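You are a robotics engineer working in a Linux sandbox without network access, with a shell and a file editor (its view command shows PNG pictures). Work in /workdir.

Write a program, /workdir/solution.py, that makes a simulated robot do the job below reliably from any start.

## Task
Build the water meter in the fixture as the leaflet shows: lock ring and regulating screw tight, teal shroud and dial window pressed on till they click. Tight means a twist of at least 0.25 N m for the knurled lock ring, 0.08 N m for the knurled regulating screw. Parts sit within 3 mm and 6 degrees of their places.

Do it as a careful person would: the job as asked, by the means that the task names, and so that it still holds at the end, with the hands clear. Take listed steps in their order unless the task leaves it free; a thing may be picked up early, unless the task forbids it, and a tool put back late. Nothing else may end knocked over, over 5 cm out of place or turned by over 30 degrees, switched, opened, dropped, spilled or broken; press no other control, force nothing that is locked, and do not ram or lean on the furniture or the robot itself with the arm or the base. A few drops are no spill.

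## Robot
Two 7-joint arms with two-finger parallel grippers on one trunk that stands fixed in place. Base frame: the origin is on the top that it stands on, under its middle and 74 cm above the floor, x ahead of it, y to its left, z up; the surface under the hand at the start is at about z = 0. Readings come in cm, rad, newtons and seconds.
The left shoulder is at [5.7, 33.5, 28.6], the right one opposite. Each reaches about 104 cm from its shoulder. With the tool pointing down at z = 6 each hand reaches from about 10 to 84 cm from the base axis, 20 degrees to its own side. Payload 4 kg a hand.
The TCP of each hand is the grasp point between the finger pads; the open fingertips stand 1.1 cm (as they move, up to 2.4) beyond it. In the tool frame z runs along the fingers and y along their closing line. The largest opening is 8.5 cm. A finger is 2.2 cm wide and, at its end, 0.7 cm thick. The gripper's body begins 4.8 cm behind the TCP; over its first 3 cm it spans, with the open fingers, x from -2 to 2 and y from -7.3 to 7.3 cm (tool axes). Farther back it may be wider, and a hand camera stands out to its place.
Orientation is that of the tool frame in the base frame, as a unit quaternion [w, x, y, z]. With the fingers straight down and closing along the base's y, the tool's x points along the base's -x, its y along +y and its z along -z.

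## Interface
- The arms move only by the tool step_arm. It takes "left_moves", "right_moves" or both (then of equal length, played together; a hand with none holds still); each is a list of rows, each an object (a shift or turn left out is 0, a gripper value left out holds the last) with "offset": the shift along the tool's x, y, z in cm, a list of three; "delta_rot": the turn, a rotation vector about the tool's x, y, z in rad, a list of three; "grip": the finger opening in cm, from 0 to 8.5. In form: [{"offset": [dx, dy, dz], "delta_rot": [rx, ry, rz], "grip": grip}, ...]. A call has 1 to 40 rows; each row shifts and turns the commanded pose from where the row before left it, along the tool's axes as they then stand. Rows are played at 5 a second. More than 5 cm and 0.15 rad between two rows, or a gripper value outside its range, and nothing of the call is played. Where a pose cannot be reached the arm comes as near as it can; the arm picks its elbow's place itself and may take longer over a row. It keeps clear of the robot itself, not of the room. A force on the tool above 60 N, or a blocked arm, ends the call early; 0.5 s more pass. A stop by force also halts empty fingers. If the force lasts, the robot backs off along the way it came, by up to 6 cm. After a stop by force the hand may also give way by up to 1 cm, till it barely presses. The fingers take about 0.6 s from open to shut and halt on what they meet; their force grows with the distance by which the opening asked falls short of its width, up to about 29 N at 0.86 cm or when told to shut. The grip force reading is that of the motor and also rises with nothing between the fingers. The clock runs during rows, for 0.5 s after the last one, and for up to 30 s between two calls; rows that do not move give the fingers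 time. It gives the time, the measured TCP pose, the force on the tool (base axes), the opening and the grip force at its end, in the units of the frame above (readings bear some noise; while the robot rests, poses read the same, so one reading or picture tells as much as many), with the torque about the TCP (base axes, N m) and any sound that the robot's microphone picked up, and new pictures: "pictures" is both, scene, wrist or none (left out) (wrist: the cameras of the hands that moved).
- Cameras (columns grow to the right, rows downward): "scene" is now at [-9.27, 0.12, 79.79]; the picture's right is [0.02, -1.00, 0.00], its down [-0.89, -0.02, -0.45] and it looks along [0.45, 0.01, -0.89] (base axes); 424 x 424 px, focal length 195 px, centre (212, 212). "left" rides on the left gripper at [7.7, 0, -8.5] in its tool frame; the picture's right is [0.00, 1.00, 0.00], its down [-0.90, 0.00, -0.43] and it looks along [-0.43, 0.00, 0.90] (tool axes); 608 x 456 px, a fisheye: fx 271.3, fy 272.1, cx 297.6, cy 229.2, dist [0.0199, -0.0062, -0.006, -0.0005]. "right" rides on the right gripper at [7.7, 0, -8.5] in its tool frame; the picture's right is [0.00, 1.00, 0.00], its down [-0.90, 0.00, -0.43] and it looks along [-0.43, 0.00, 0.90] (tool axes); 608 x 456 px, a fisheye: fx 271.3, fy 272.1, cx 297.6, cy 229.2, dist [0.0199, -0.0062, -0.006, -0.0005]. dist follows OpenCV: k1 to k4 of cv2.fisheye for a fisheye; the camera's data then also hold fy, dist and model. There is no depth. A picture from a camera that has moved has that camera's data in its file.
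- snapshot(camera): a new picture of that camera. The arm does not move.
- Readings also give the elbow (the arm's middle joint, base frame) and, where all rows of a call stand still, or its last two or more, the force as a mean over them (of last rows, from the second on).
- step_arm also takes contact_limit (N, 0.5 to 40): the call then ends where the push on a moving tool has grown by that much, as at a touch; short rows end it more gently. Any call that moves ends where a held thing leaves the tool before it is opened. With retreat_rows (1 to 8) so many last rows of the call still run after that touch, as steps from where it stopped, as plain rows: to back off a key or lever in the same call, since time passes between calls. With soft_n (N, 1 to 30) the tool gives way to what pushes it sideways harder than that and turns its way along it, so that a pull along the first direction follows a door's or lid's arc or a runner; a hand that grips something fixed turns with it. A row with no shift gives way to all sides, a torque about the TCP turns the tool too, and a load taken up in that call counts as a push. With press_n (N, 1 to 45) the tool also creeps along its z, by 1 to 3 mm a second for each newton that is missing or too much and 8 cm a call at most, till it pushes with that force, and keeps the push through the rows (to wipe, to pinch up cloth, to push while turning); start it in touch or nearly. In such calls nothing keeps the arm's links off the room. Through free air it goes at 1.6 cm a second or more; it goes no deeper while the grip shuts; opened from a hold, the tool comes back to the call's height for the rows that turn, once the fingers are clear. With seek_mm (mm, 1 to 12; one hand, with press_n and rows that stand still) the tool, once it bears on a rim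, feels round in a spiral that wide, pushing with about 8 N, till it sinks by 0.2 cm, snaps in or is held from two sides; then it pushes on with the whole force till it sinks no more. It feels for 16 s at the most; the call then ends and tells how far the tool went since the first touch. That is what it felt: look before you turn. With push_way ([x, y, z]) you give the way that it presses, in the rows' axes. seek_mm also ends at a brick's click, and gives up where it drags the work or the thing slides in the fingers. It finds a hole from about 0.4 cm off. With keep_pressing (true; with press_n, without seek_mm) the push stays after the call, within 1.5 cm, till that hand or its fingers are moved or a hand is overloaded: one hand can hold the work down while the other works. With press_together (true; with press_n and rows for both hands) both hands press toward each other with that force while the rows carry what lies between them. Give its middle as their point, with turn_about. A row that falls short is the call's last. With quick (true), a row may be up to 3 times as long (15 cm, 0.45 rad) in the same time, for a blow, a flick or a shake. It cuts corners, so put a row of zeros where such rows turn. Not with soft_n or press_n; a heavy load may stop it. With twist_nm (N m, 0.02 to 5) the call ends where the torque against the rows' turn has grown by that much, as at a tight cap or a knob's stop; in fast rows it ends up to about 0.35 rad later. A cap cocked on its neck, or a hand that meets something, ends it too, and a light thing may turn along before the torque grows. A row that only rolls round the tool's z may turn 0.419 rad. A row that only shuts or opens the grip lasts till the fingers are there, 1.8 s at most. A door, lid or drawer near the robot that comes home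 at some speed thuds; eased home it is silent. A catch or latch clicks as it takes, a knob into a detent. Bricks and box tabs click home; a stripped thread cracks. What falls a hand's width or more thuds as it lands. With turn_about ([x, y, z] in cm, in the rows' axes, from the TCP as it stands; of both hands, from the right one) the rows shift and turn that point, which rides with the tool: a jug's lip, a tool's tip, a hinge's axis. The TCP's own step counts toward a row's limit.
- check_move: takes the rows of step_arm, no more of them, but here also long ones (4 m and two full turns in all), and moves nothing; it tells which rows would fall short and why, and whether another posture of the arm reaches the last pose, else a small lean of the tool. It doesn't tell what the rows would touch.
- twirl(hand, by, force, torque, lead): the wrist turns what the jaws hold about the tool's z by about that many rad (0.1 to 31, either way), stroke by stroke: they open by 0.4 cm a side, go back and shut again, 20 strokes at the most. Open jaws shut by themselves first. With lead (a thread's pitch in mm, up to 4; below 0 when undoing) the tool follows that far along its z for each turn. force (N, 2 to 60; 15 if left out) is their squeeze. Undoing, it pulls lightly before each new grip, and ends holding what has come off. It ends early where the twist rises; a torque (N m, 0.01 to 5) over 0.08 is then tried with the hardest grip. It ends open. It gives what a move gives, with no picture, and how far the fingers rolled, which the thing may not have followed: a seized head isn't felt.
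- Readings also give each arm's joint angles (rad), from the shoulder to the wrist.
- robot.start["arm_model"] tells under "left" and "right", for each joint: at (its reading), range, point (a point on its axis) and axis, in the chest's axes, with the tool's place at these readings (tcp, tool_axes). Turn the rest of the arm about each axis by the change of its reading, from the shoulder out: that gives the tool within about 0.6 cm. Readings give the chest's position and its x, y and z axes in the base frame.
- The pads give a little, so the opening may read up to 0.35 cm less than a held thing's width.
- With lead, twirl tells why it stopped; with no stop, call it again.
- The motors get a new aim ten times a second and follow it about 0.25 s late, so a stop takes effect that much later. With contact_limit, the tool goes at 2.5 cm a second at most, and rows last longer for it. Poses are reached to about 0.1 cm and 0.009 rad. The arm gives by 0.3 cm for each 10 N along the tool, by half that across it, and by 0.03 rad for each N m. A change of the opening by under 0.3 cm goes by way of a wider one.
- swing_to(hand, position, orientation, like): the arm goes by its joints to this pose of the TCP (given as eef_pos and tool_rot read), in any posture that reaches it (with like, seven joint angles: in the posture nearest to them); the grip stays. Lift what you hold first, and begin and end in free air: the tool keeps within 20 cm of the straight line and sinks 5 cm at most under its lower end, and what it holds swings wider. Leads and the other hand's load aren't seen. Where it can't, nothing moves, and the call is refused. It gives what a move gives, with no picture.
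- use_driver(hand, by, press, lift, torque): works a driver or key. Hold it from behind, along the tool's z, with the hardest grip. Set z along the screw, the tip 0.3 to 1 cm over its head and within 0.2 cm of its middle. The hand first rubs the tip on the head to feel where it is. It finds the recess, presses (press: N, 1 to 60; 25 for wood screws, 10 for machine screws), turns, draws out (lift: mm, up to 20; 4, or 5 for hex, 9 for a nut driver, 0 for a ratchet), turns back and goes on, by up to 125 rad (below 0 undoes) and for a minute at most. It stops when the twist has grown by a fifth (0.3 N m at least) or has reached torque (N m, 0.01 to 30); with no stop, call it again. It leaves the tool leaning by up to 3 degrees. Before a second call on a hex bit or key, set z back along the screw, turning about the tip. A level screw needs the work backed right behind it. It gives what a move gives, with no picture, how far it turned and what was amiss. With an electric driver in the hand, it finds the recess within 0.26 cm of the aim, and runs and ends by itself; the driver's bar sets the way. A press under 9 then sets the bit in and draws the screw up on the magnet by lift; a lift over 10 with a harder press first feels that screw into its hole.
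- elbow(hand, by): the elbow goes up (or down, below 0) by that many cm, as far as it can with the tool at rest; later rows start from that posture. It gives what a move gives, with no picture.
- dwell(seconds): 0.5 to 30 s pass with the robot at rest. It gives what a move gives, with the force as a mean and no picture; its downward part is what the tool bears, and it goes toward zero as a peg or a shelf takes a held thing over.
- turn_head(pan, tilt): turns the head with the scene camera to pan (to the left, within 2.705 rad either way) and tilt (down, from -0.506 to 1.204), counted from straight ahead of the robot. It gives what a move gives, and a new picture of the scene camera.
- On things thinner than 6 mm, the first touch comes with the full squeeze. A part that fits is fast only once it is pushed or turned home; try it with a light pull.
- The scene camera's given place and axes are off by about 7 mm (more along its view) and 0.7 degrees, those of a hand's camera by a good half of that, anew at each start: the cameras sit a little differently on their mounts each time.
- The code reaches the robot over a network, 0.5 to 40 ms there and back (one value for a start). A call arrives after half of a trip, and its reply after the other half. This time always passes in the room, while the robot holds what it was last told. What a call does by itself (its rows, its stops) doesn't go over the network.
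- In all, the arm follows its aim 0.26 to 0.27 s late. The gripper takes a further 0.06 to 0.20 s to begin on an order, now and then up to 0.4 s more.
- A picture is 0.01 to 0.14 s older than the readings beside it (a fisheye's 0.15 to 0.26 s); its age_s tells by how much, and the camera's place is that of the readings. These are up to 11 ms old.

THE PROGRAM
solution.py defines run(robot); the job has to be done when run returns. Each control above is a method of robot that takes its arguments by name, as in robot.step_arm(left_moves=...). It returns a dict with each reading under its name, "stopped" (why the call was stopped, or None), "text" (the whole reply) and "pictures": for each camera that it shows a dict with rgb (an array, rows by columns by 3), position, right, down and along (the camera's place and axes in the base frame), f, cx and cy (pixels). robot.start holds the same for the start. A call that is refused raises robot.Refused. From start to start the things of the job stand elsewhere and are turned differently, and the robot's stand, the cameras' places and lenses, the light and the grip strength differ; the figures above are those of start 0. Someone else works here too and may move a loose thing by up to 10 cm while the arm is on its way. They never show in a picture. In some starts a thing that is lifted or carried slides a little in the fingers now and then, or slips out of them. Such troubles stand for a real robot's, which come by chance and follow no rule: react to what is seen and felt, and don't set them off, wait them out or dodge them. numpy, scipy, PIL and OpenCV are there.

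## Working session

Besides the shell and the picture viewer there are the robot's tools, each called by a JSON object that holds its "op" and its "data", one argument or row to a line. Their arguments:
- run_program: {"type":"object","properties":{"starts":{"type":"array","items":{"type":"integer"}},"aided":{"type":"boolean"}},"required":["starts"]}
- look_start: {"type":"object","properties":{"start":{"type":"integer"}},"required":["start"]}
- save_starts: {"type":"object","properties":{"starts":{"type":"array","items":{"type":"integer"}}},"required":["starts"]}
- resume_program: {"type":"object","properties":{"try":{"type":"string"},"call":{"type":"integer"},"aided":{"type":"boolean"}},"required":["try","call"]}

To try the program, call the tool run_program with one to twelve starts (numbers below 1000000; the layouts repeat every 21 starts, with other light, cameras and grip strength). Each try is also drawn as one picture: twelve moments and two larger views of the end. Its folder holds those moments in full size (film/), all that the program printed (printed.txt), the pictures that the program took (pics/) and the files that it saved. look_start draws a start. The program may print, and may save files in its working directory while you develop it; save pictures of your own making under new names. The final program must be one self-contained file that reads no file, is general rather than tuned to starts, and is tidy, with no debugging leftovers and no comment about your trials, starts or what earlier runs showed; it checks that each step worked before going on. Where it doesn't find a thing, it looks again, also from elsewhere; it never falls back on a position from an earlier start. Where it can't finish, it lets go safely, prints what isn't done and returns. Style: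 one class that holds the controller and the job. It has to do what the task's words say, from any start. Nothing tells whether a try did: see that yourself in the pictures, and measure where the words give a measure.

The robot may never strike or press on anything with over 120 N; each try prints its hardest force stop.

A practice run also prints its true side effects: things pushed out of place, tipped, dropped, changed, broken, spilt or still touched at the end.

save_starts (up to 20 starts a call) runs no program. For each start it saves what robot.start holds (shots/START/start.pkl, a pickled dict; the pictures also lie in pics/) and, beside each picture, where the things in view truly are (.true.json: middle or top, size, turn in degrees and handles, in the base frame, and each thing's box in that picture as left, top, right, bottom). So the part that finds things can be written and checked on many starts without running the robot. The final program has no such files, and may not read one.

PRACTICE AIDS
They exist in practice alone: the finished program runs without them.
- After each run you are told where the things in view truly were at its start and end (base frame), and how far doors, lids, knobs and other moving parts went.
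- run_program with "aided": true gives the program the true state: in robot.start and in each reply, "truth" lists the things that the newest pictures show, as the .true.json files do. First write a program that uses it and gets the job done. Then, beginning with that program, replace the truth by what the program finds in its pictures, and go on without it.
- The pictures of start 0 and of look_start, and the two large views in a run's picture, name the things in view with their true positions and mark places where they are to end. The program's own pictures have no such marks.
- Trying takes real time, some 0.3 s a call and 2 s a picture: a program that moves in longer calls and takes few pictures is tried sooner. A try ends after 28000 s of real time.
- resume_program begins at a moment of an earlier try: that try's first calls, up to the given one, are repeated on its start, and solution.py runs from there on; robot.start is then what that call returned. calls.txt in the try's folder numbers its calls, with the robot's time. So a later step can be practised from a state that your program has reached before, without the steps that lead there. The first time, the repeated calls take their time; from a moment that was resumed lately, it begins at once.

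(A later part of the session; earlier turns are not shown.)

```bash
cd /workdir; sed -n 780,1110p dev/core.py
```

```text
        known.update({name: (self.seat(name), self.fixture[1]) for name in self.built})
        return {name: pose for name, pose in known.items() if pose is not None and name not in ignore}

    def surroundings(self, *ignore):
        """The same as one shape, with the mat."""
        mat = [] if "mat" in ignore else [block(200, 200, 0, -50)]
        return mat + [piece for name, pose in self.things(*ignore).items() for piece in placed(SHAPES[name], *pose)]

    def clues(self, view, name, centre, half, pitch):
        """A level map of one view: where a part's colour is that no known thing explains, and how the edges run."""
        ground, eye = self.ground([view], centre, half, pitch, centre[2]), self.eye(view)[0]
        shares, corner = {colour: self.coloured(ground, colour) for colour in TINTS}, ground.points[0, 0, :2]

        def suits(thing):
            colour = PARTS[thing].colour if thing in PARTS else None
            return shares[colour] + 0.35 * shares["plain"] if colour in shares and colour != "plain" else shares["plain"]

        known = shares["mat"]
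        for thing, (place, axes) in self.things(name).items():
            covered = splat((flattened(skin(thing) @ axes.T + place, eye, centre[2]) - corner) / pitch, len(known))
            known = np.maximum(known, widened(covered, 0.25 / pitch) * suits(thing))
        u, v = np.moveaxis((flattened(ground.points, eye, 0) - self.leaflet[0][:2]) @ self.leaflet[1][:2, :2], -1, 0)
        seen = ground.seen * ((abs(u) > LEAFLET[0] / 2 + 1) | (v < -0.3))
        layers = np.dstack([2 * suits(name) / (suits(name) + known + 0.1) - 1, *self.grain(ground)]) * seen[..., None]
        return Record(eye=eye, layers=layers.astype(np.float32), corner=corner, pitch=pitch, height=centre[2])

    @staticmethod
    def clues_about(clues, middle, size):
        """The maps of all views on one square about a point, level with it."""
        layers = []
        for clue in clues:
            scale = (clue.eye[2] - clue.height) / (clue.eye[2] - middle[2])
            first = flattened(middle - size // 2 * clue.pitch * (1 - UP), clue.eye, clue.height)
            row, column = (first - clue.corner) / clue.pitch
            layers.append(cv2.warpAffine(clue.layers, np.array([[scale, 0, column], [0, scale, row]]), (size, size),
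                                         flags=cv2.INTER_LINEAR | cv2.WARP_INVERSE_MAP))
        return np.dstack(layers)

    @staticmethod
    def stencil(clues, name, middle, axes, size):
        """What those maps would show of a part with its middle at that point."""
        place, layers = middle - PARTS[name].height / 2 * axes[:, 2], []

        def cells(points):
            return (flattened(points @ axes.T + place, clue.eye, middle[2]) - middle[:2]) / clue.pitch + size // 2

        for clue in clues:
            inside = widened(splat(cells(skin(name, 0.8 * clue.pitch)), size), 0)
            around = widened(inside, 0.45 / clue.pitch) - inside
            points, tangents = outline(name, (clue.eye - place) @ axes)
            ways = (cells(points + 0.01 * tangents) - cells(points)) @ (1, 1j)
            grain = -ways ** 2 / (np.abs(ways) + 1e-9) / np.abs(ways).sum()
            layers += [0.4 * (inside / inside.sum() - around / around.sum()),
                       splat(cells(points), size, grain.real), splat(cells(points), size, grain.imag)]
        return np.dstack(layers) / len(clues)

    def rummage(self, clues, name, centre, half, step):
        """Tries a part in all attitudes wherever it could rest near a point; gives (score, middle, axes), the best first."""
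        part, pitch = PARTS[name], clues[0].pitch
        points = skin(name) - part.height / 2 * UP
        reach = np.linalg.norm(points, axis=1).max()
        size = fft.next_fast_len(int(2 * (half + reach + 0.6) / pitch), True)
        steps = (np.arange(size) - size // 2) * pitch
        places = np.stack(np.broadcast_arrays(centre[0] + steps[:, None], centre[1] + steps, 0), -1)
        low, support = np.where(np.hypot(steps[:, None], steps) < half, 0.0, np.inf), np.zeros((size, size))
        for thing, (place, axes) in self.things(name).items():
            surface = skin(thing, 0.4) @ axes.T + place
            top = surface[:, 2].max()
            support = np.maximum(support, top * widened(splat((surface - places[0, 0])[:, :2] / pitch, size), reach / pitch))
            if thing in PARTS:
                low = np.maximum(low, (apart(places, place) < PARTS[thing].radius - 0.5) * (
                    min(top, part.seat + part.height / 2 - 0.4) if thing in self.built else top))
        heights = np.arange(0.15, support[low < np.inf].max() + reach + 0.3, step)
        maps = np.array([self.clues_about(clues, np.r_[centre[:2], height], size) for height in heights])
        maps, found = fft.rfft2(maps.transpose(0, 3, 1, 2)), []
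        for axes in attitudes(name, step):
            stencil = fft.ifftshift(self.stencil(clues, name, centre, axes, size).transpose(2, 0, 1), (1, 2))
            score = fft.irfft2(np.einsum("hcij,cij->hij", maps, fft.rfft2(stencil).conj()), (size, size))
            rest, levels = -(points @ axes[2]).min(), heights[:, None, None]
            score *= (levels > np.maximum(low, rest) - 0.35) & (levels < support + rest + 0.35)
            level, row, column = np.unravel_index(score.argmax(), score.shape)
            found.append((float(score.max()), places[row, column] + heights[level] * UP, axes))
        return sorted(found, key=lambda each: -each[0])

    def hunches(self, views, name, centre):
        """The places in wide views that look the most like a part: first like one that stands upright. The meter may hide it."""
        score, place, _ = self.best_place(name, *self.part_map(views, name, centre, 22, 0.125))
        places = [place + PARTS[name].height / 2 * UP] if score > 0.3 else []
        places += [self.seat(name) + PARTS[name].height / 2 * UP] * int(apart(self.seat(name), centre) < 12)
        self.log("upright hunch", name, score, place)
        yield from places
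        pitch, centre = {"body": 0.25, "impeller": 0.12, "screw": 0.12}.get(name, 0.15), np.r_[centre[:2], 1.5]
        clues = [self.clues(view, name, centre, 32, pitch) for view in views]
        tiles = [centre + (x, y, 0) for x in (-12, 0, 12) for y in (-12, 0, 12)]
        found = [each for tile in tiles for each in self.rummage(clues, name, tile, 8.5, 0.5)]
        for score, middle, _ in sorted(found, key=lambda each: -each[0]):
            if score > 0.25 and len(places) < 5 and all(apart(middle, place) > 2.5 for place in places):
                self.log("hunch", name, score, middle)
                places.append(middle)
                yield middle

    def colour_share(self, views, name, pose):
        """How much of what would show of a part at this pose has the part's colour."""
        points, others, shares = skin(name) @ pose[1].T + pose[0], self.surroundings(name, "mat"), [[0]]
        for view in views:
            ways = self.eye(view)[0] - points
            sights = points[:, None] + np.arange(0.1, 2.8, 0.25)[:, None] ** 2 * (ways / np.linalg.norm(ways[0]))[:, None]
            seen = self.in_sight(view, points) & (distance(others, sights).min(1) > 0)
            rgb = self.sample(view.rgb, self.project(view, points)[None]) * MAT / view.mat
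            shares.append(self.coloured(Record(rgb=rgb), PARTS[name].colour)[0, seen])
        return float(np.concatenate(shares).mean())

    def recognise(self, views, name, near):
        """How a part lies in close views of a place: its pose, and how well that is borne out."""
        part, half = PARTS[name], PARTS[name].height / 2
        pitch = {"body": 0.2, "impeller": 0.06, "screw": 0.06}.get(name, 0.1)
        clues = [self.clues(view, name, near, 130 * pitch, pitch) for view in views]
        found = self.rummage(clues, name, near, 2.5, 0.3)
        _, middle, axes = found[0]
        guesses = [(each, turned) for _, each, turned in found[:8]]
        sides = [LEVEL] if name in EITHER_WAY_UP else [LEVEL, np.diag([1.0, -1.0, -1.0])]
        guesses += [(middle + shift * axes[:, 2], axes @ side) for side in sides for shift in (-0.6, -0.3, 0, 0.3, 0.6)]
        if name == "body":
            guesses += [(each, turned @ spin(np.pi * UP)) for each, turned in guesses]
        guesses = [((each - half * turned[:, 2], turned), TUMBLED, 1 + 0.2 * turned[2, 2]) for each, turned in guesses]
        yaws = {"body": [yaw_of(axes), yaw_of(axes) + np.pi], "impeller": np.arange(4) * np.pi / 12}.get(name, [0])
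        for place, freedom, likelihood in ((self.footing(name, middle), SLIDING, 1.35), (self.seat(name), SEATED, 1.7)):
            if apart(place, near) < 3:
                guesses += [((each, spin(yaw * UP)), (*freedom[:5], 0.2), likelihood)
                            for yaw in yaws for each, _ in scattered(place, LEVEL, 0.12)[::2]]
        nearby = [piece for piece in self.surroundings(name) if distance([piece], near) < 12]
        fits = []
        for (place, axes), freedom, likelihood in guesses:
            around = placed([each for each in nearby[1:] if distance([each], place) < 6], -place @ axes, axes.T)
            (place, axes), share = self.fit(views, lambda eye: outline(name, eye, around), (place, axes), freedom)
            count = np.mean([len(outline(name, (clue.eye - place) @ axes, around)[0]) for clue in clues])
            middle = place + half * axes[:, 2]
            look = (self.clues_about(clues, middle, 128) * self.stencil(clues, name, middle, axes, 128)).sum()
            gap = distance(nearby, skin(name) @ axes.T + place).min()
            rests = 1 if freedom[:5] == SEATED[:5] else 0.2 + 0.8 * np.exp(-(max(abs(gap) - 0.15, 0) / 0.2) ** 2)
            fits.append(Record(pose=(place, axes), share=share, count=count, look=look, gap=gap, likelihood=likelihood, freedom=freedom,
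                               merit=(share - 0.3) * count * max(look, 0.01) * rests * likelihood))
        self.fits = fits
        return max(fits, key=lambda each: each.merit)

    def convincing(self, views, name, fit):
        """Whether a fit shows the part itself. Three parts have look-alikes in the meter; the open boss isn't plain like the screw's head."""
        (place, axes), colour = fit.pose, self.colour_share(views, name, fit.pose)
        self.log("fit", name, place, "off seat", place - self.seat(name), "tilt", np.degrees(tilt_of(axes)), "share", fit.share, "look", fit.look, "colour", colour, "gap", fit.gap, "merit", fit.merit)
        if fit.share < 0.38 or fit.merit < 8 or colour < (0.3 if fit.look < 0.85 else 0.15):
            return False
        if name == "screw" and fit.look < 0.8:
            face = (np.vstack([radius * circle(12) for radius in (0.2, 0.4, 0.6)]) + 1.65 * UP) @ axes.T + place
            return all(np.log(self.sample(view.rgb, self.project(view, face[None]))[..., 1] + 8).std() < 0.16 for view in views)
        return apart(place, self.meter) > 1 or abs(axes[2, 2]) < 0.98 or fit.merit > {"impeller": 25, "lock": 50}.get(name, 0)

    # ------------------------------------------------------------------ planning

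    def shoulder(self, hand):
        return np.array(self.robot.start["chest position"]) + self.robot.start["arm_model"][hand]["point"][1]

    def bearing(self, hand, pose):
        """The direction from the shoulder to the wrist."""
        wrist = pose[0] - HAND_LENGTH * pose[1][:, 2] - self.shoulder(hand)
        return np.arctan2(wrist[1], wrist[0])

    def posture(self, hand, pose):
        """Rough joint angles for a pose, with the elbow straight up; None where it is out of reach."""
        place, axes = pose
        wrist = place - HAND_LENGTH * axes[:, 2] - self.shoulder(hand)
        span, bearing = np.linalg.norm(wrist), np.arctan2(wrist[1], wrist[0])
        if not 25.5 < span < UPPER_ARM + FOREARM - 1.2:
            return None
        lift = np.arcsin(wrist[2] / span) + np.arccos((UPPER_ARM ** 2 + span ** 2 - FOREARM ** 2) / (2 * UPPER_ARM * span))
        bend = np.arccos((span ** 2 - UPPER_ARM ** 2 - FOREARM ** 2) / (2 * UPPER_ARM * FOREARM))
        outward = axes[:2, 2] @ wrist[:2] / np.linalg.norm(wrist[:2])
        return np.array([INWARD[hand] * bearing, np.pi / 2 - lift, 0, bend, 0,
                         np.pi / 2 + lift - bend - np.arcsin(outward),
                         wrap(np.pi + INWARD[hand] * (yaw_of(axes) - bearing))])

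    def strain(self, hand, pose):
        """How awkward a pose is for the arm: 0 for easy ones, infinite for those to keep out of.

        With the upper arm upright the arm flips over into a posture that soon ends at a joint's limit.
        Rolling the wrist swings the elbow out, and it has to stay off the wall behind the bench."""
        joints = self.posture(hand, pose)
        if joints is None or joints[1] < 0.1 or abs(joints[5]) > 1.9 or abs(joints[6]) > 2.9:
            return np.inf
        swung = INWARD[hand] * (joints[0] - 0.1 - 0.2 * joints[6])
        elbow = self.shoulder(hand) + spin(swung * UP)[:, 0] * UPPER_ARM * np.sin(joints[1])
        if self.fixture is not None and (elbow - self.fixture[0]) @ self.fixture[1][:, 1] > ELBOW_ROOM:
            return np.inf
        return 8 * max(0.3 - joints[1], 0) + 2 * max(abs(joints[6]) - 2.0, 0) + 2 * max(0.6 - joints[3], 0) + 5 * max(joints[3] - 2.2, 0)

    def obstacles(self, *ignore):
        """The things on the bench, with the robot's trunk, the leaflet and the wall behind it."""
        shape = self.surroundings(*ignore) + [ring(0, 6.5, 0, 80, np.array([-2, 0, 0]))]
        shape += [ring(0, 6.5, -30, 4.5, self.shoulder(hand)) for hand in HANDS]
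        if self.leaflet is not None:
            leaning, (place, axes) = self.leaflet[1] @ spin([-LEAFLET_LEAN, 0, 0]), self.fixture
            shape += [block(LEAFLET[0] / 2 + 1, 10, LEAFLET[1] + 1, -10, self.leaflet[0] + 9 * leaning[:, 1], leaning),
                      block(200, 10, 200, 0, place + (ELBOW_ROOM + 14) * axes[:, 1], axes)]
        return shape

    def summit(self, place, span):
        """The height of the highest thing known within a distance of a place."""
        points = np.vstack([ORIGIN] + [skin(name, 0.4) @ axes.T + at for name, (at, axes) in self.things().items()])
        return points[apart(points, place) < span, 2].max(initial=0)

    def in_reach(self, hand, goals):
        rows, (place, axes) = [], self.aim[hand]
        for goal_place, goal_axes in goals:
            rows.append({"offset": (axes.T @ (goal_place - place)).tolist(),
                         "delta_rot": rotvec(axes.T @ goal_axes).tolist()})
            place, axes = goal_place, goal_axes
        text = self.robot.check_move(**{hand + "_moves": rows})["text"]
        if "short" in text:
            self.log("check", text)
        return "short" not in text

    def route(self, hand, goal):
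        """Waypoints to a pose that pass over all things; a load is carried gently and no higher than that needs.

        The hand turns the way that its last joint allows, and rounds its shoulder and the leaflet."""
        start, joints = self.aim[hand], self.now[hand + "_joint angles"]
        yaw, bearings = wrap(yaw_of(goal[1]) - yaw_of(start[1])), [self.bearing(hand, pose) for pose in (start, goal)]
        roll = wrap(np.pi + INWARD[hand] * (yaw_of(goal[1]) - bearings[1]))
        needed = INWARD[hand] * (roll - joints[6]) + bearings[1] - bearings[0]
        yaw += 2 * np.pi * np.round((needed - yaw) / (2 * np.pi))
        rest = rotvec(spin(-yaw * UP) @ goal[1] @ start[1].T)
        hold, obstacles = self.hold if hand == self.active else None, self.obstacles()
        steps = apart(goal[0], start[0]) / (2 if hold else 3), np.hypot(yaw, np.linalg.norm(rest)) / 0.4
        count = int(min(max(steps), 35)) + 1
        places = np.linspace(start[0], goal[0], count + 1)
        room = np.min([apart(places, self.shoulder(each)) for each in HANDS], axis=0)
        turned = np.r_[0, np.cumsum(np.clip(np.minimum(room[1:], room[:-1]) - 18, 0.5, 8))]
        turns = [spin(share * yaw * UP) @ spin(share * rest) @ start[1] for share in turned / turned[-1]]
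        load = skin(hold.name, 0.4) @ hold.axes.T + hold.place if hold else 5 * circle(8) * (0.3, 1, 0) + 2.4 * UP
        unseen = len(self.loose) + len(self.built) + bool(hold) < len(PARTS)
        for index, (place, axes) in enumerate(zip(places, turns)):
            away = (place - HAND_LENGTH * axes[:, 2] - self.shoulder(hand)) * (1, 1, 0)
            hanging, between, least = load @ axes.T, 0 < index < count, 0 if hold else place[2]
            for _ in range(13):
                floor = self.summit(place, apart(hanging, ORIGIN).max() + 3.5) + 1.3 + 3.6 * unseen
                place[2] = max(least, max(floor, LIFT if hold else HOVER) - hanging[:, 2].min())
                joints = self.posture(hand, (place, axes))
                if index == count or np.linalg.norm(away) > 45 or joints is not None and (index == 0 or joints[1] > 0.22):
                    break
                place += away / np.linalg.norm(away)
            while between and place[2] < 36 and clearance(obstacles, (place, axes), 8.5) < 0.7:
                place[2] += 1
        ends = np.vstack([start[0], places, goal[0]])
        places[:, 2] = (ends[:, 2] - apart(places[:, None], ends)).max(1) if hold else places[:, 2]
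        way = [start, *zip(places, turns), goal]
        return [pose for before, pose in zip(way, way[1:])
                if pose is goal or np.abs(pose[0] - before[0]).max() + np.abs(pose[1] - before[1]).max() > 0.01]

    def go(self, hand, *goals, stride=4.0):
        """A move through free air; it has to arrive."""
        for way in (goals, goals[-1:]):
            stopped = self.move(hand, *way, stride=stride)
            miss = np.linalg.norm(self.pose(hand)[0] - goals[-1][0])
            if not stopped and miss < 0.6:
                return
            if stopped or miss > 2:
                break
        raise Trouble(f"the {hand} hand did not get where it should ({stopped or 'out of reach'})")

    def travel(self, hand, goal):
        self.go(hand, *self.route(hand, goal), stride=4.4)

    def trim(self, hand, goal, within=0.05, tries=3):
        """Corrects the last fraction of a millimetre."""
        for _ in range(tries):
            miss = goal[0] - self.pose(hand)[0]
            if np.hypot(miss[0], miss[1]) < within and abs(miss[2]) < 2 * within:
                break
            place, axes = self.aim[hand]
            self.play(hand, [{"offset": (axes.T @ miss * 0.8).tolist()}])
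            self.aim[hand] = place + 0.8 * miss, axes
        self.log("trim", _, self.pose(hand)[0] - goal[0])

    def park_pose(self, hand):
        """High up; out to its own side where there is known to be room for that."""
        inboard, outboard = [(self.shoulder(hand) * (1, 1, 0) + spin(INWARD[hand] * bearing * UP) @ (49, 0, 36),
                              pointing_down(INWARD[hand] * (bearing + 0.2 - np.pi))) for bearing in (0.27, -0.5)]
        return outboard if self.fixture is not None and self.strain(hand, outboard) < np.inf else inboard

    def swing(self, hand, pose):
        """Takes the arm to a high pose by its joints, which also mends an awkward posture."""
        x, y, z, w = Rotation.from_matrix(pose[1]).as_quat()
        self.call("swing_to", hand=hand, position=pose[0].tolist(), orientation=[w, x, y, z],
                  like=self.posture(hand, pose).tolist())
        self.aim[hand] = self.pose(hand)
        self.log("swing", hand, self.aim[hand][0] - pose[0], self.now[hand + "_joint angles"], self.now[hand + "_elbow"])

    def park(self, hand):
        goal = self.park_pose(hand)
        if self.now[hand + "_joint angles"][1] > 0.05 and np.linalg.norm(self.pose(hand)[0] - goal[0]) > 2:
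            self.move(hand, *self.route(hand, goal))
        if self.now[hand + "_joint angles"][1] < 0.15 or np.linalg.norm(self.pose(hand)[0] - goal[0]) > 4:
            self.swing(hand, goal)
        self.raise_elbow(hand)

    def raise_elbow(self, hand):
        """Over many moves the elbow drifts to one side; this brings it back on top."""
        joints = self.now[hand + "_joint angles"]
        if abs(joints[2] + 0.2 * joints[6]) > 0.65:
            self.call("elbow", hand=hand, by=10)
            self.aim[hand] = self.pose(hand)
            self.log("elbow", hand, joints, self.now[hand + "_joint angles"])

    def take_over(self, hand):
        self.park(HANDS[1 - HANDS.index(hand)])
        self.active = hand

    def effort(self, hand, pose):
        """The strain of a pose, with something added for leaning, reaching across and changing hands."""
        strain = self.strain(hand, pose)
        if strain == np.inf:
            return strain
        outward = (pose[0] - self.shoulder(hand)) * (1, 1, 0)
        sideways = np.cross(outward / np.linalg.norm(outward), pose[1][:, 2])[2]
        crossing = max(pose[0][1] * INWARD[hand], 0)
        return (strain + 5 * np.arccos(min(-pose[1][2, 2], 1)) + 3 * abs(sideways) + crossing / 25
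                + 0.3 * (hand != self.active) + 0.2 * abs(self.posture(hand, pose)[6] - 0.5))

    def viewpoints(self, target, span, slant=0.12, hands=HANDS):
        """The choice of poses from which a camera looks down on a place past its fingers."""
        choices, obstacles = [], self.obstacles()
        for hand in hands:
```

```bash
cd /workdir; sed -n 1110,1440p dev/core.py
```

```text
        for hand in hands:
            for yaw in np.radians(np.arange(0, 360, 20)):
                for lean in np.radians((0, -12, 12, -24, 24, 36)):
                    axes, sight = pointing_down(yaw, lean), pointing_down(yaw, lean + slant)[:, 2]
                    pose = target - span * sight - axes @ CAMERA_IN_TOOL, axes
                    cost = self.effort(hand, pose)
                    if cost < np.inf and clearance(obstacles, pose, 8.5) > 1.5:
                        gap = distance(obstacles, target - np.arange(3, 11)[:, None] * sight).min()
                        choices.append(Record(cost=cost + 3 * max(1.5 - gap, 0), hand=hand, pose=pose))
        return choices

    def upright_grasps(self, name):
        """The tool's poses for taking a part that stands upright, each with what it costs."""
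        part, (place, axes) = PARTS[name], self.loose[name]
        for turn in np.radians(np.arange(0, 360, 15)):
            for lean in np.radians((0, -8, 8, -15, 15, -21, 21, -26, 26, 30)):
                tool = pointing_down(yaw_of(axes) + turn, lean)
                tips = place + (part.tip + 0.6 * abs(np.sin(lean))) * UP
                yield 2 * (lean != 0) + 6 * abs(np.sin(turn)) * (name == "body"), backed((tips, tool), tip_reach(part.width))

    def seal_grasps(self):
        """The tool leans as the seal does, and its fingertips go past it or bear lightly on what lies below."""
        seal, (place, axes), below = PARTS["seal"], self.loose["seal"], self.surroundings("seal")
        soles = np.array([(x, side * (seal.radius + y), 0) for x in np.linspace(-1.1, 1.1, 7)
                          for y in (0, 0.5, 1.1) for side in (-1, 1)])
        depths = np.arange(-0.4, -0.09 - seal.tip, 0.025)
        for yaw in np.radians(np.arange(0, 360, 10)):
            for shift in (0, -0.4, 0.4, -0.7, 0.7):
                tool = axes @ pointing_down(yaw)
                free = distance(below, place + (soles + (shift, 0, 0) + depths[:, None, None] * UP) @ tool.T).min(1) > 0.02
                depth = depths[max(np.cumprod(free).sum() - 1, 0)] + 0.1
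                if depth > -0.15:
                    yield abs(shift) - 12 * depth, (place + tool @ (shift, 0, depth - tip_reach(seal.width)), tool)

    def grasps(self, name):
        """The choice of ways to take a part that stands as it should."""
        choices, width = [], PARTS[name].width
        obstacles = self.obstacles(name, "mat", *["rail", "fixture"] * (name == "seal"))
        for extra, pose in self.seal_grasps() if name == "seal" else self.upright_grasps(name):
            poses = [pose, backed(pose, HOVER)]
            if name == "body" and pose[1][2, 2] < -0.999:
                poses.append((self.fixture[0] + 6 * UP, self.fixture[1] @ self.loose[name][1].T @ pose[1]))
            costs = {hand: max(self.effort(hand, each) for each in poses) for hand in HANDS}
            gap = clearance(obstacles, pose, width + 1.2) if min(costs.values()) < np.inf else 0
            choices += [Record(cost=cost + extra + 10 * max(0.6 - gap, 0), hand=hand, pose=pose, width=width)
                        for hand, cost in costs.items() if gap > 0.05 and cost < np.inf]
        return choices

    def pinches(self, name, tool):
        """For one attitude of the tool, where its fingers would close squarely on a part: (cost, TCP, width)."""
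        place, axes = self.loose[name]
        points = (skin(name) @ axes.T + place) @ tool
        heights = {round(height, 1) for _, _, bottom, top in PARTS[name].rings for height in np.linspace(bottom, top, 3)}
        for height in heights:
            for shift, depth in ((x, z) for x in (-0.8, -0.4, 0, 0.4, 0.8) for z in (-0.8, 0.3, 0.5, 0.8, 1.3)):
                tips = (place + height * axes[:, 2]) @ tool + (shift, 0, depth)
                inside = np.minimum(1.1 - np.abs(points[:, 0] - tips[0]), tips[2] - points[:, 2])
                sure, maybe = points[inside > 0.2, 1], points[inside > -0.15, 1]
                if len(sure) and np.ptp(maybe) < np.ptp(sure) + 0.08 < 7.4 and tips[2] - points[:, 2].min() < 6:
                    tips[1], width = (sure.min() + sure.max()) / 2, np.ptp(sure)
                    touching = inside[(inside > 0) & (np.abs(points[:, 1] - tips[1]) > width / 2 - 0.03)]
                    yield 6 * max(0.7 - touching.max(), 0), tool @ (tips - tip_reach(width) * UP), width

    def any_grasps(self, name):
        """The choice of ways to take a part however it lies, the better the more nearly upright it can then be set down."""
        (place, axes), choices = self.loose[name], []
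        obstacles = [piece for piece in self.obstacles(name) if distance([piece], place) < 36]
        for across in (np.roll(circle(4), 1, 1) if name == "body" else circle(24)) @ axes.T:
            down = across * across[2] - UP
            for lean in np.radians((0, -15, 15, -25, 25, -35, 35, -45, 45)) if abs(across[2]) < 0.72 else ():
                tool = spin(lean * across) @ np.c_[np.cross(across, down), across, down]
                tool /= np.linalg.norm(tool, axis=0)
                costs = {hand: max(self.effort(hand, backed((place, tool), by)) for by in (1, 1 + HOVER)) for hand in HANDS}
                pinches = [(cost + stance(name, tool.T @ (place - tcp), tool.T @ axes, width + 1)[0], tcp, width)
                           for cost, tcp, width in self.pinches(name, tool)] if min(costs.values()) < np.inf else []
                for extra, tcp, width in sorted(pinches, key=lambda each: each[0]):
                    gap = clearance(obstacles, backed((tcp, tool), np.array([[0], [1], [2.5]])), width + 1).min()
                    if gap > 0.04:
                        choices += [Record(cost=cost + extra + 10 * max(0.2 - gap, 0), hand=hand, pose=(tcp, tool), width=width)
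                                    for hand, cost in costs.items() if cost < np.inf]
                    if gap > 0.2:
                        break
        return choices

    def reach(self, choices, short=0.0, extra=lambda choice: 0):
        """Goes to the cheapest choice that an arm can get to, or stops short of it; returns that choice.

        After setbacks, chance has a say, so that the same thing isn't tried over and over."""
        for _ in range(8):
            if not choices:
                break
            best = min(choices, key=lambda choice: choice.cost + extra(choice) + self.setbacks * self.chance.random())
            self.take_over(best.hand)
            way = self.route(best.hand, backed(best.pose, short))
            if self.in_reach(best.hand, way + [best.pose]):
                self.go(best.hand, *way)
                return best
            choices = [each for each in choices
                       if each.hand != best.hand or np.linalg.norm(rotvec(each.pose[1] @ best.pose[1].T)) > 0.7]
        raise Trouble("no arm gets there")

    def carried(self, place, yaw):
        """The tool's pose that has the held part upright at a place."""
        axes = spin(yaw * UP) @ self.hold.axes.T
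        return place - axes @ self.hold.place, axes

    def held(self):
        """The pose of the part in the hand."""
        place, axes = self.pose(self.active)
        return place + axes @ self.hold.place, axes @ self.hold.axes

    # ------------------------------------------------------------------ getting to know the bench

    def find_bench(self):
        """Takes the hands out of the head camera's way and finds the fixture and the leaflet with it."""
        for hand in HANDS:
            place, axes = self.aim[hand]
            self.move(hand, (np.r_[place[:2], max(place[2], 36)], axes))
        for hand in HANDS:
            self.park(hand)
        for pan, tilt in ((0, 1.1), (0.5, 1.0), (-0.5, 1.0)):
            self.call("turn_head", pan=pan, tilt=tilt)
            scene = self.look("scene")
            score, fixture = self.find_fixture(self.ground([scene], (45, 0), 60, 0.5, PLATE[2]), np.radians(np.arange(0, 180, 4)))
            sides = []
            for axes in (fixture[1], fixture[1] @ spin(np.pi * UP)):
                behind = self.ground([scene], fixture[0] + 35 * axes[:, 1], 45, 0.5, 0.2)
                sides.append((*self.find_leaflet(behind, yaw_of(axes) + np.radians(np.arange(-24, 25, 2))), axes))
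            leaflet_score, leaflet, axes = max(sides, key=lambda side: side[0])
            self.log("bench", score, fixture[0], yaw_of(axes), [side[0] for side in sides], leaflet[0], yaw_of(leaflet[1]))
            if score > 0.27 and leaflet_score > 0.27:
                self.fixture, self.leaflet = (fixture[0], axes), leaflet
                return
        raise Trouble("the fixture or the leaflet was not found")

    def measure_fixture(self, hand):
        """Looks at the fixture from five sides, which tells its place and how the hand's camera sits."""
        self.take_over(hand)
        self.grip(hand, 8.5)
        place, views = self.fixture[0], []
        inward = self.bearing(hand, (place, pointing_down(0))) + np.pi
        for roll, lean, height in ((-0.4, 0, 15), (0, -0.35, 8), (0, 0, 8), (1.05, 0.26, 9), (2.1, 0, 8)):
            poses = [(place + height * UP, pointing_down(inward + INWARD[hand] * roll, share * lean))
                     for share in (1, 0.5, 0)]
            self.travel(hand, min(poses, key=lambda pose: self.strain(hand, pose) > 0.5))
            views.append(self.look(hand))
        _, rough = self.find_fixture(self.ground(views, place, 18, 0.25, PLATE[2]),
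                                     yaw_of(self.fixture[1]) + np.radians(np.arange(-6, 7)))
        fixture, share = self.calibrate(hand, views, rough)
        self.log("fixture", hand, rough[0], fixture[0], share)
        if share < 0.5:
            raise Trouble("the fixture does not look as it should")
        self.fixture = fixture[0] * (1, 1, 0), fixture[1]

    def stations(self):
        return [self.fixture[0] + self.fixture[1] @ (u, v, 0) for u, v in ((0, -8), (-26, -8), (-26, 11), (0, 11), (26, 11), (26, -8))]

    def survey(self):
        """Looks the whole bench over from above, and notes where the leaflet, the parts and the bare mat are."""
        stops, views = [stop for stop in (self.viewpoints(target, 34) for target in self.stations()) if stop], []
        for stop in sorted(stops, key=lambda stop: min(stop, key=lambda choice: choice.cost).hand != self.active):
            self.reach(stop)
            views.append(self.look(self.active))
        score, leaflet = self.find_leaflet(self.ground(views, self.leaflet[0], 30, 0.25, 0.2),
                                           yaw_of(self.leaflet[1]) + np.radians(np.arange(-3, 4)))
        self.log("leaflet", score, leaflet[0] - self.leaflet[0])
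        if score > 0.3 and np.linalg.norm(leaflet[0] - self.leaflet[0]) < 4:
            self.leaflet = leaflet
        self.bench = self.ground(views, self.fixture[0], 40, 0.25, 0)
        self.take_stock(views)

    def look_around(self, target, span, count, slant=0.45, hands=HANDS):
        """Pictures of a place, taken by one hand from different sides."""
        choices, views = self.viewpoints(target, span, slant, hands), []

        def sameness(choice):
            eye = choice.pose[0] + choice.pose[1] @ CAMERA_IN_TOOL
            return sum(max(min(0.62 * span, 12) - np.linalg.norm(eye - self.eye(view)[0]), 0) for view in views)

        for _ in range(count):
            hand = self.reach(choices, extra=sameness).hand
            choices = [choice for choice in choices if choice.hand == hand]
            views.append(self.look(hand))
        return views

    def look_at_boss(self):
        """Two pictures from beyond the boss, where the meter doesn't hide it."""
        choices, views = self.viewpoints(self.seat("screw") + 1.7 * UP, 19, 0.38), []
        for wanted in yaw_of(self.fixture[1]) + np.array([-0.7, 0.7]):
            self.reach(choices, extra=lambda choice: 4 * abs(wrap(yaw_of(choice.pose[1]) - wanted)))
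            views.append(self.look(self.active))
        return views

    def find_boss(self):
        """Measures where the screw goes; False if the boss is not on that end of the body."""
        for _ in range(2):
            self.boss = self.meter + self.fixture[1] @ BOSS_PLACE
            place, share = self.fit_boss(self.look_at_boss(), self.boss + PARTS["body"].seat * UP)
            self.log("boss", place - self.boss, share)
            if share > 0.4 and apart(place, self.boss) < 0.6:
                self.boss = place * (1, 1, 0)
                return True
        return False

    def spot(self, views, name):
        """Looks for a standing part around its place and notes its pose; one that still seems to be there is taken at that."""
        near = self.loose[name][0]
        places, score = self.part_map(views, name, near, 13, 0.125)
        hints = [self.best_place(name, places, score * allowed)[:2] for allowed in (apart(places, near) < 1, True)]
        for place, enough in [(place, 0.3) for best, place in hints if best > 0.2] + [(near, 0.6)]:
            pose, share = self.locate(views, name, place)
            self.log("spot", name, [round(hint[0], 2) for hint in hints], pose[0], share, enough)
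            if share > enough:
                self.loose[name] = pose
                return
        raise Trouble(f"the {name} is not where it was")

    def examine(self, name, near, views=None):
        """Takes a close look for a part at a place, and notes how it lies if it is there."""
        if name == "screw" and apart(near, self.seat(name)) < 1:
            views = self.look_at_boss()
        views = views or self.look_around(near, 26 if name == "body" else 20, 3)
        if STANDS.get(name) not in self.stands and apart(near, self.meter) > 10:
            self.find_stand(views, name, near)
        fit = self.recognise(views, name, near)
        if not self.convincing(views, name, fit):
            self.loose.pop(name, None)
            return False
        self.loose[name] = fit.pose
        if name == "seal" and tilt_of(fit.pose[1]) < 0.5:
            self.loose[name] = self.fit_seal(views, fit.pose, TUMBLED[:5])[0]
        if name == "register" and self.home(name):
            self.loose[name] = fit.pose[0], self.dial_axes(views, fit.pose[0])
        if name != "screw" and self.home(name):
            host = [each for each in ("body", "lock", "shroud") if each in self.built + [name]][-1]
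            (middle, _), share = self.fit_round(views, host, scattered(self.seat(host), LEVEL, 0.15), SLIDING)
            self.log("host", host, middle - self.fixture[0], share, self.loose[name][0] - self.seat(name), np.degrees(tilt_of(self.loose[name][1])))
            self.meter = middle * (1, 1, 0) if share > 0.5 else self.meter
        return True

    def seek(self, name):
        """Looks for a part around the place where it was last, then all over the bench."""
        for centre in [self.step.last, self.step.source, *self.stations(), self.step.last]:
            try:
                views = self.look_around(centre * (1, 1, 0) + UP, 32, 2, 0.25)
                places = chain(self.hunches(views, name, centre), [centre] * (centre is self.step.last))
                if any(self.examine(name, place) for place in places):
                    return
            except Trouble as trouble:
                print(f"While looking for the {name}: {trouble}.")
        raise Trouble(f"the {name} was not found")

    # ------------------------------------------------------------------ taking and setting down

    def standing(self, name):
        """Whether a part is on the bench the way it was laid out."""
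        place, axes = self.loose[name]
        if name == "seal":
            return tilt_of(axes) < 0.5 and place[2] < 1.3
        return tilt_of(axes) < 0.06 and abs(place[2] - self.footing(name, place)[2]) < 0.2

    def approach(self, name):
        """Hovers over a standing part, following it if it has been moved; returns the pose for the grasp."""
        for _ in range(5):
            place, axes = self.loose[name]
            if name == "seal":
                views = self.look_around(place + 1.5 * UP, 14.5, 2)
            else:
                grasp = self.reach(self.grasps(name), HOVER).pose
                views = [self.look(self.active)]
            self.spot(views, name)
            found, turn = self.loose[name][0], self.loose[name][1] @ axes.T
            if np.linalg.norm(found - place) > 0.8 or np.linalg.norm(rotvec(turn)) > 0.2:
                continue
            if name == "seal":
                self.find_stand(views, name, found)
                return self.reach(self.grasps(name), HOVER).pose
            if name == "register":
                self.loose[name] = found, self.dial_axes(views, found)
            return found + turn @ (grasp[0] - place), turn @ grasp[1]
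        raise Trouble(f"the {name} did not stay in one place")

    def close_on(self, name, pose, width, spare=1.2):
        """Goes in along the fingers, stopping at any touch, and grips; the soft seal only lightly."""
        hand = self.active
        self.grip(hand, width + (0.8 if name == "seal" else spare))
        for goal, stride, limit in ((backed(pose, 0.5), 0.5, 5), (pose, 0.1, 3)):
            if self.move(hand, goal, stride=stride, contact_limit=limit):
                break
            self.trim(hand, goal)
        if (pose[0] - self.pose(hand)[0]) @ pose[1][:, 2] > 0.25:
            raise Trouble(f"the fingers met something on their way to the {name}")
        self.grip(hand, width - 0.5 if name == "seal" else 0)
        self.log("gripped", name, self.width(hand), width, self.now[hand + "_grasp_force"], self.pose(hand)[0] - pose[0])
        if not (-0.27 if name == "seal" else -0.45) < self.width(hand) - width < 0.25:
            raise Trouble(f"the fingers did not get the {name}")

    def lift(self, name, place, axes, share=0.0):
        """Notes the gripped part's pose in the hand and raises it clear of what it lies in."""
        hand, tool = self.active, self.pose(self.active)
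        self.hold = Record(name=name, place=tool[1].T @ (place - tool[0]), axes=self.aim[hand][1].T @ axes,
                           width=self.width(hand), share=share, slide=0)
        self.step.source = place
        del self.loose[name]
        rise = max(self.summit(place, PARTS[name].radius) + 0.5 - place[2], 2)
        if self.move(hand, (self.aim[hand][0] + rise * UP, self.aim[hand][1]), stride=0.5, contact_limit=15):
            raise Trouble(f"the {name} did not come up with the hand")

    def pick(self, name):
        """Takes a standing part and measures how it sits between the fingers."""
        grasp = self.approach(name)
        self.close_on(name, grasp, PARTS[name].width)
        place, axes = self.loose[name]
        (found, _), share = self.fit_round([self.look(self.active)], name, scattered(place, axes, 0.15), SLIDING)
        self.log("held", name, share, found - place)
        self.lift(name, found, axes, share)

    def salvage(self, name):
        """Takes a part that has tumbled or caught, and sets it on the mat as nearly upright as one turn of the hand allows."""
        choices = name == "seal" and tilt_of(self.loose[name][1]) < 0.7 and self.grasps(name) or self.any_grasps(name)
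        if not choices:
            return self.shove(name)
        grasp = self.reach(choices, HOVER)
        self.log("salvage", name, grasp.cost, grasp.hand, grasp.pose[0], grasp.pose[1][:, 2], grasp.width, len(choices))
        self.close_on(name, grasp.pose, grasp.width, 1.0)
        self.lift(name, *self.loose[name])
        self.put_down()
        self.examine(name, self.step.last)

    def shove(self, name):
        """Where no grasp fits, the shut fingertips press on the part and draw it toward more room."""
```

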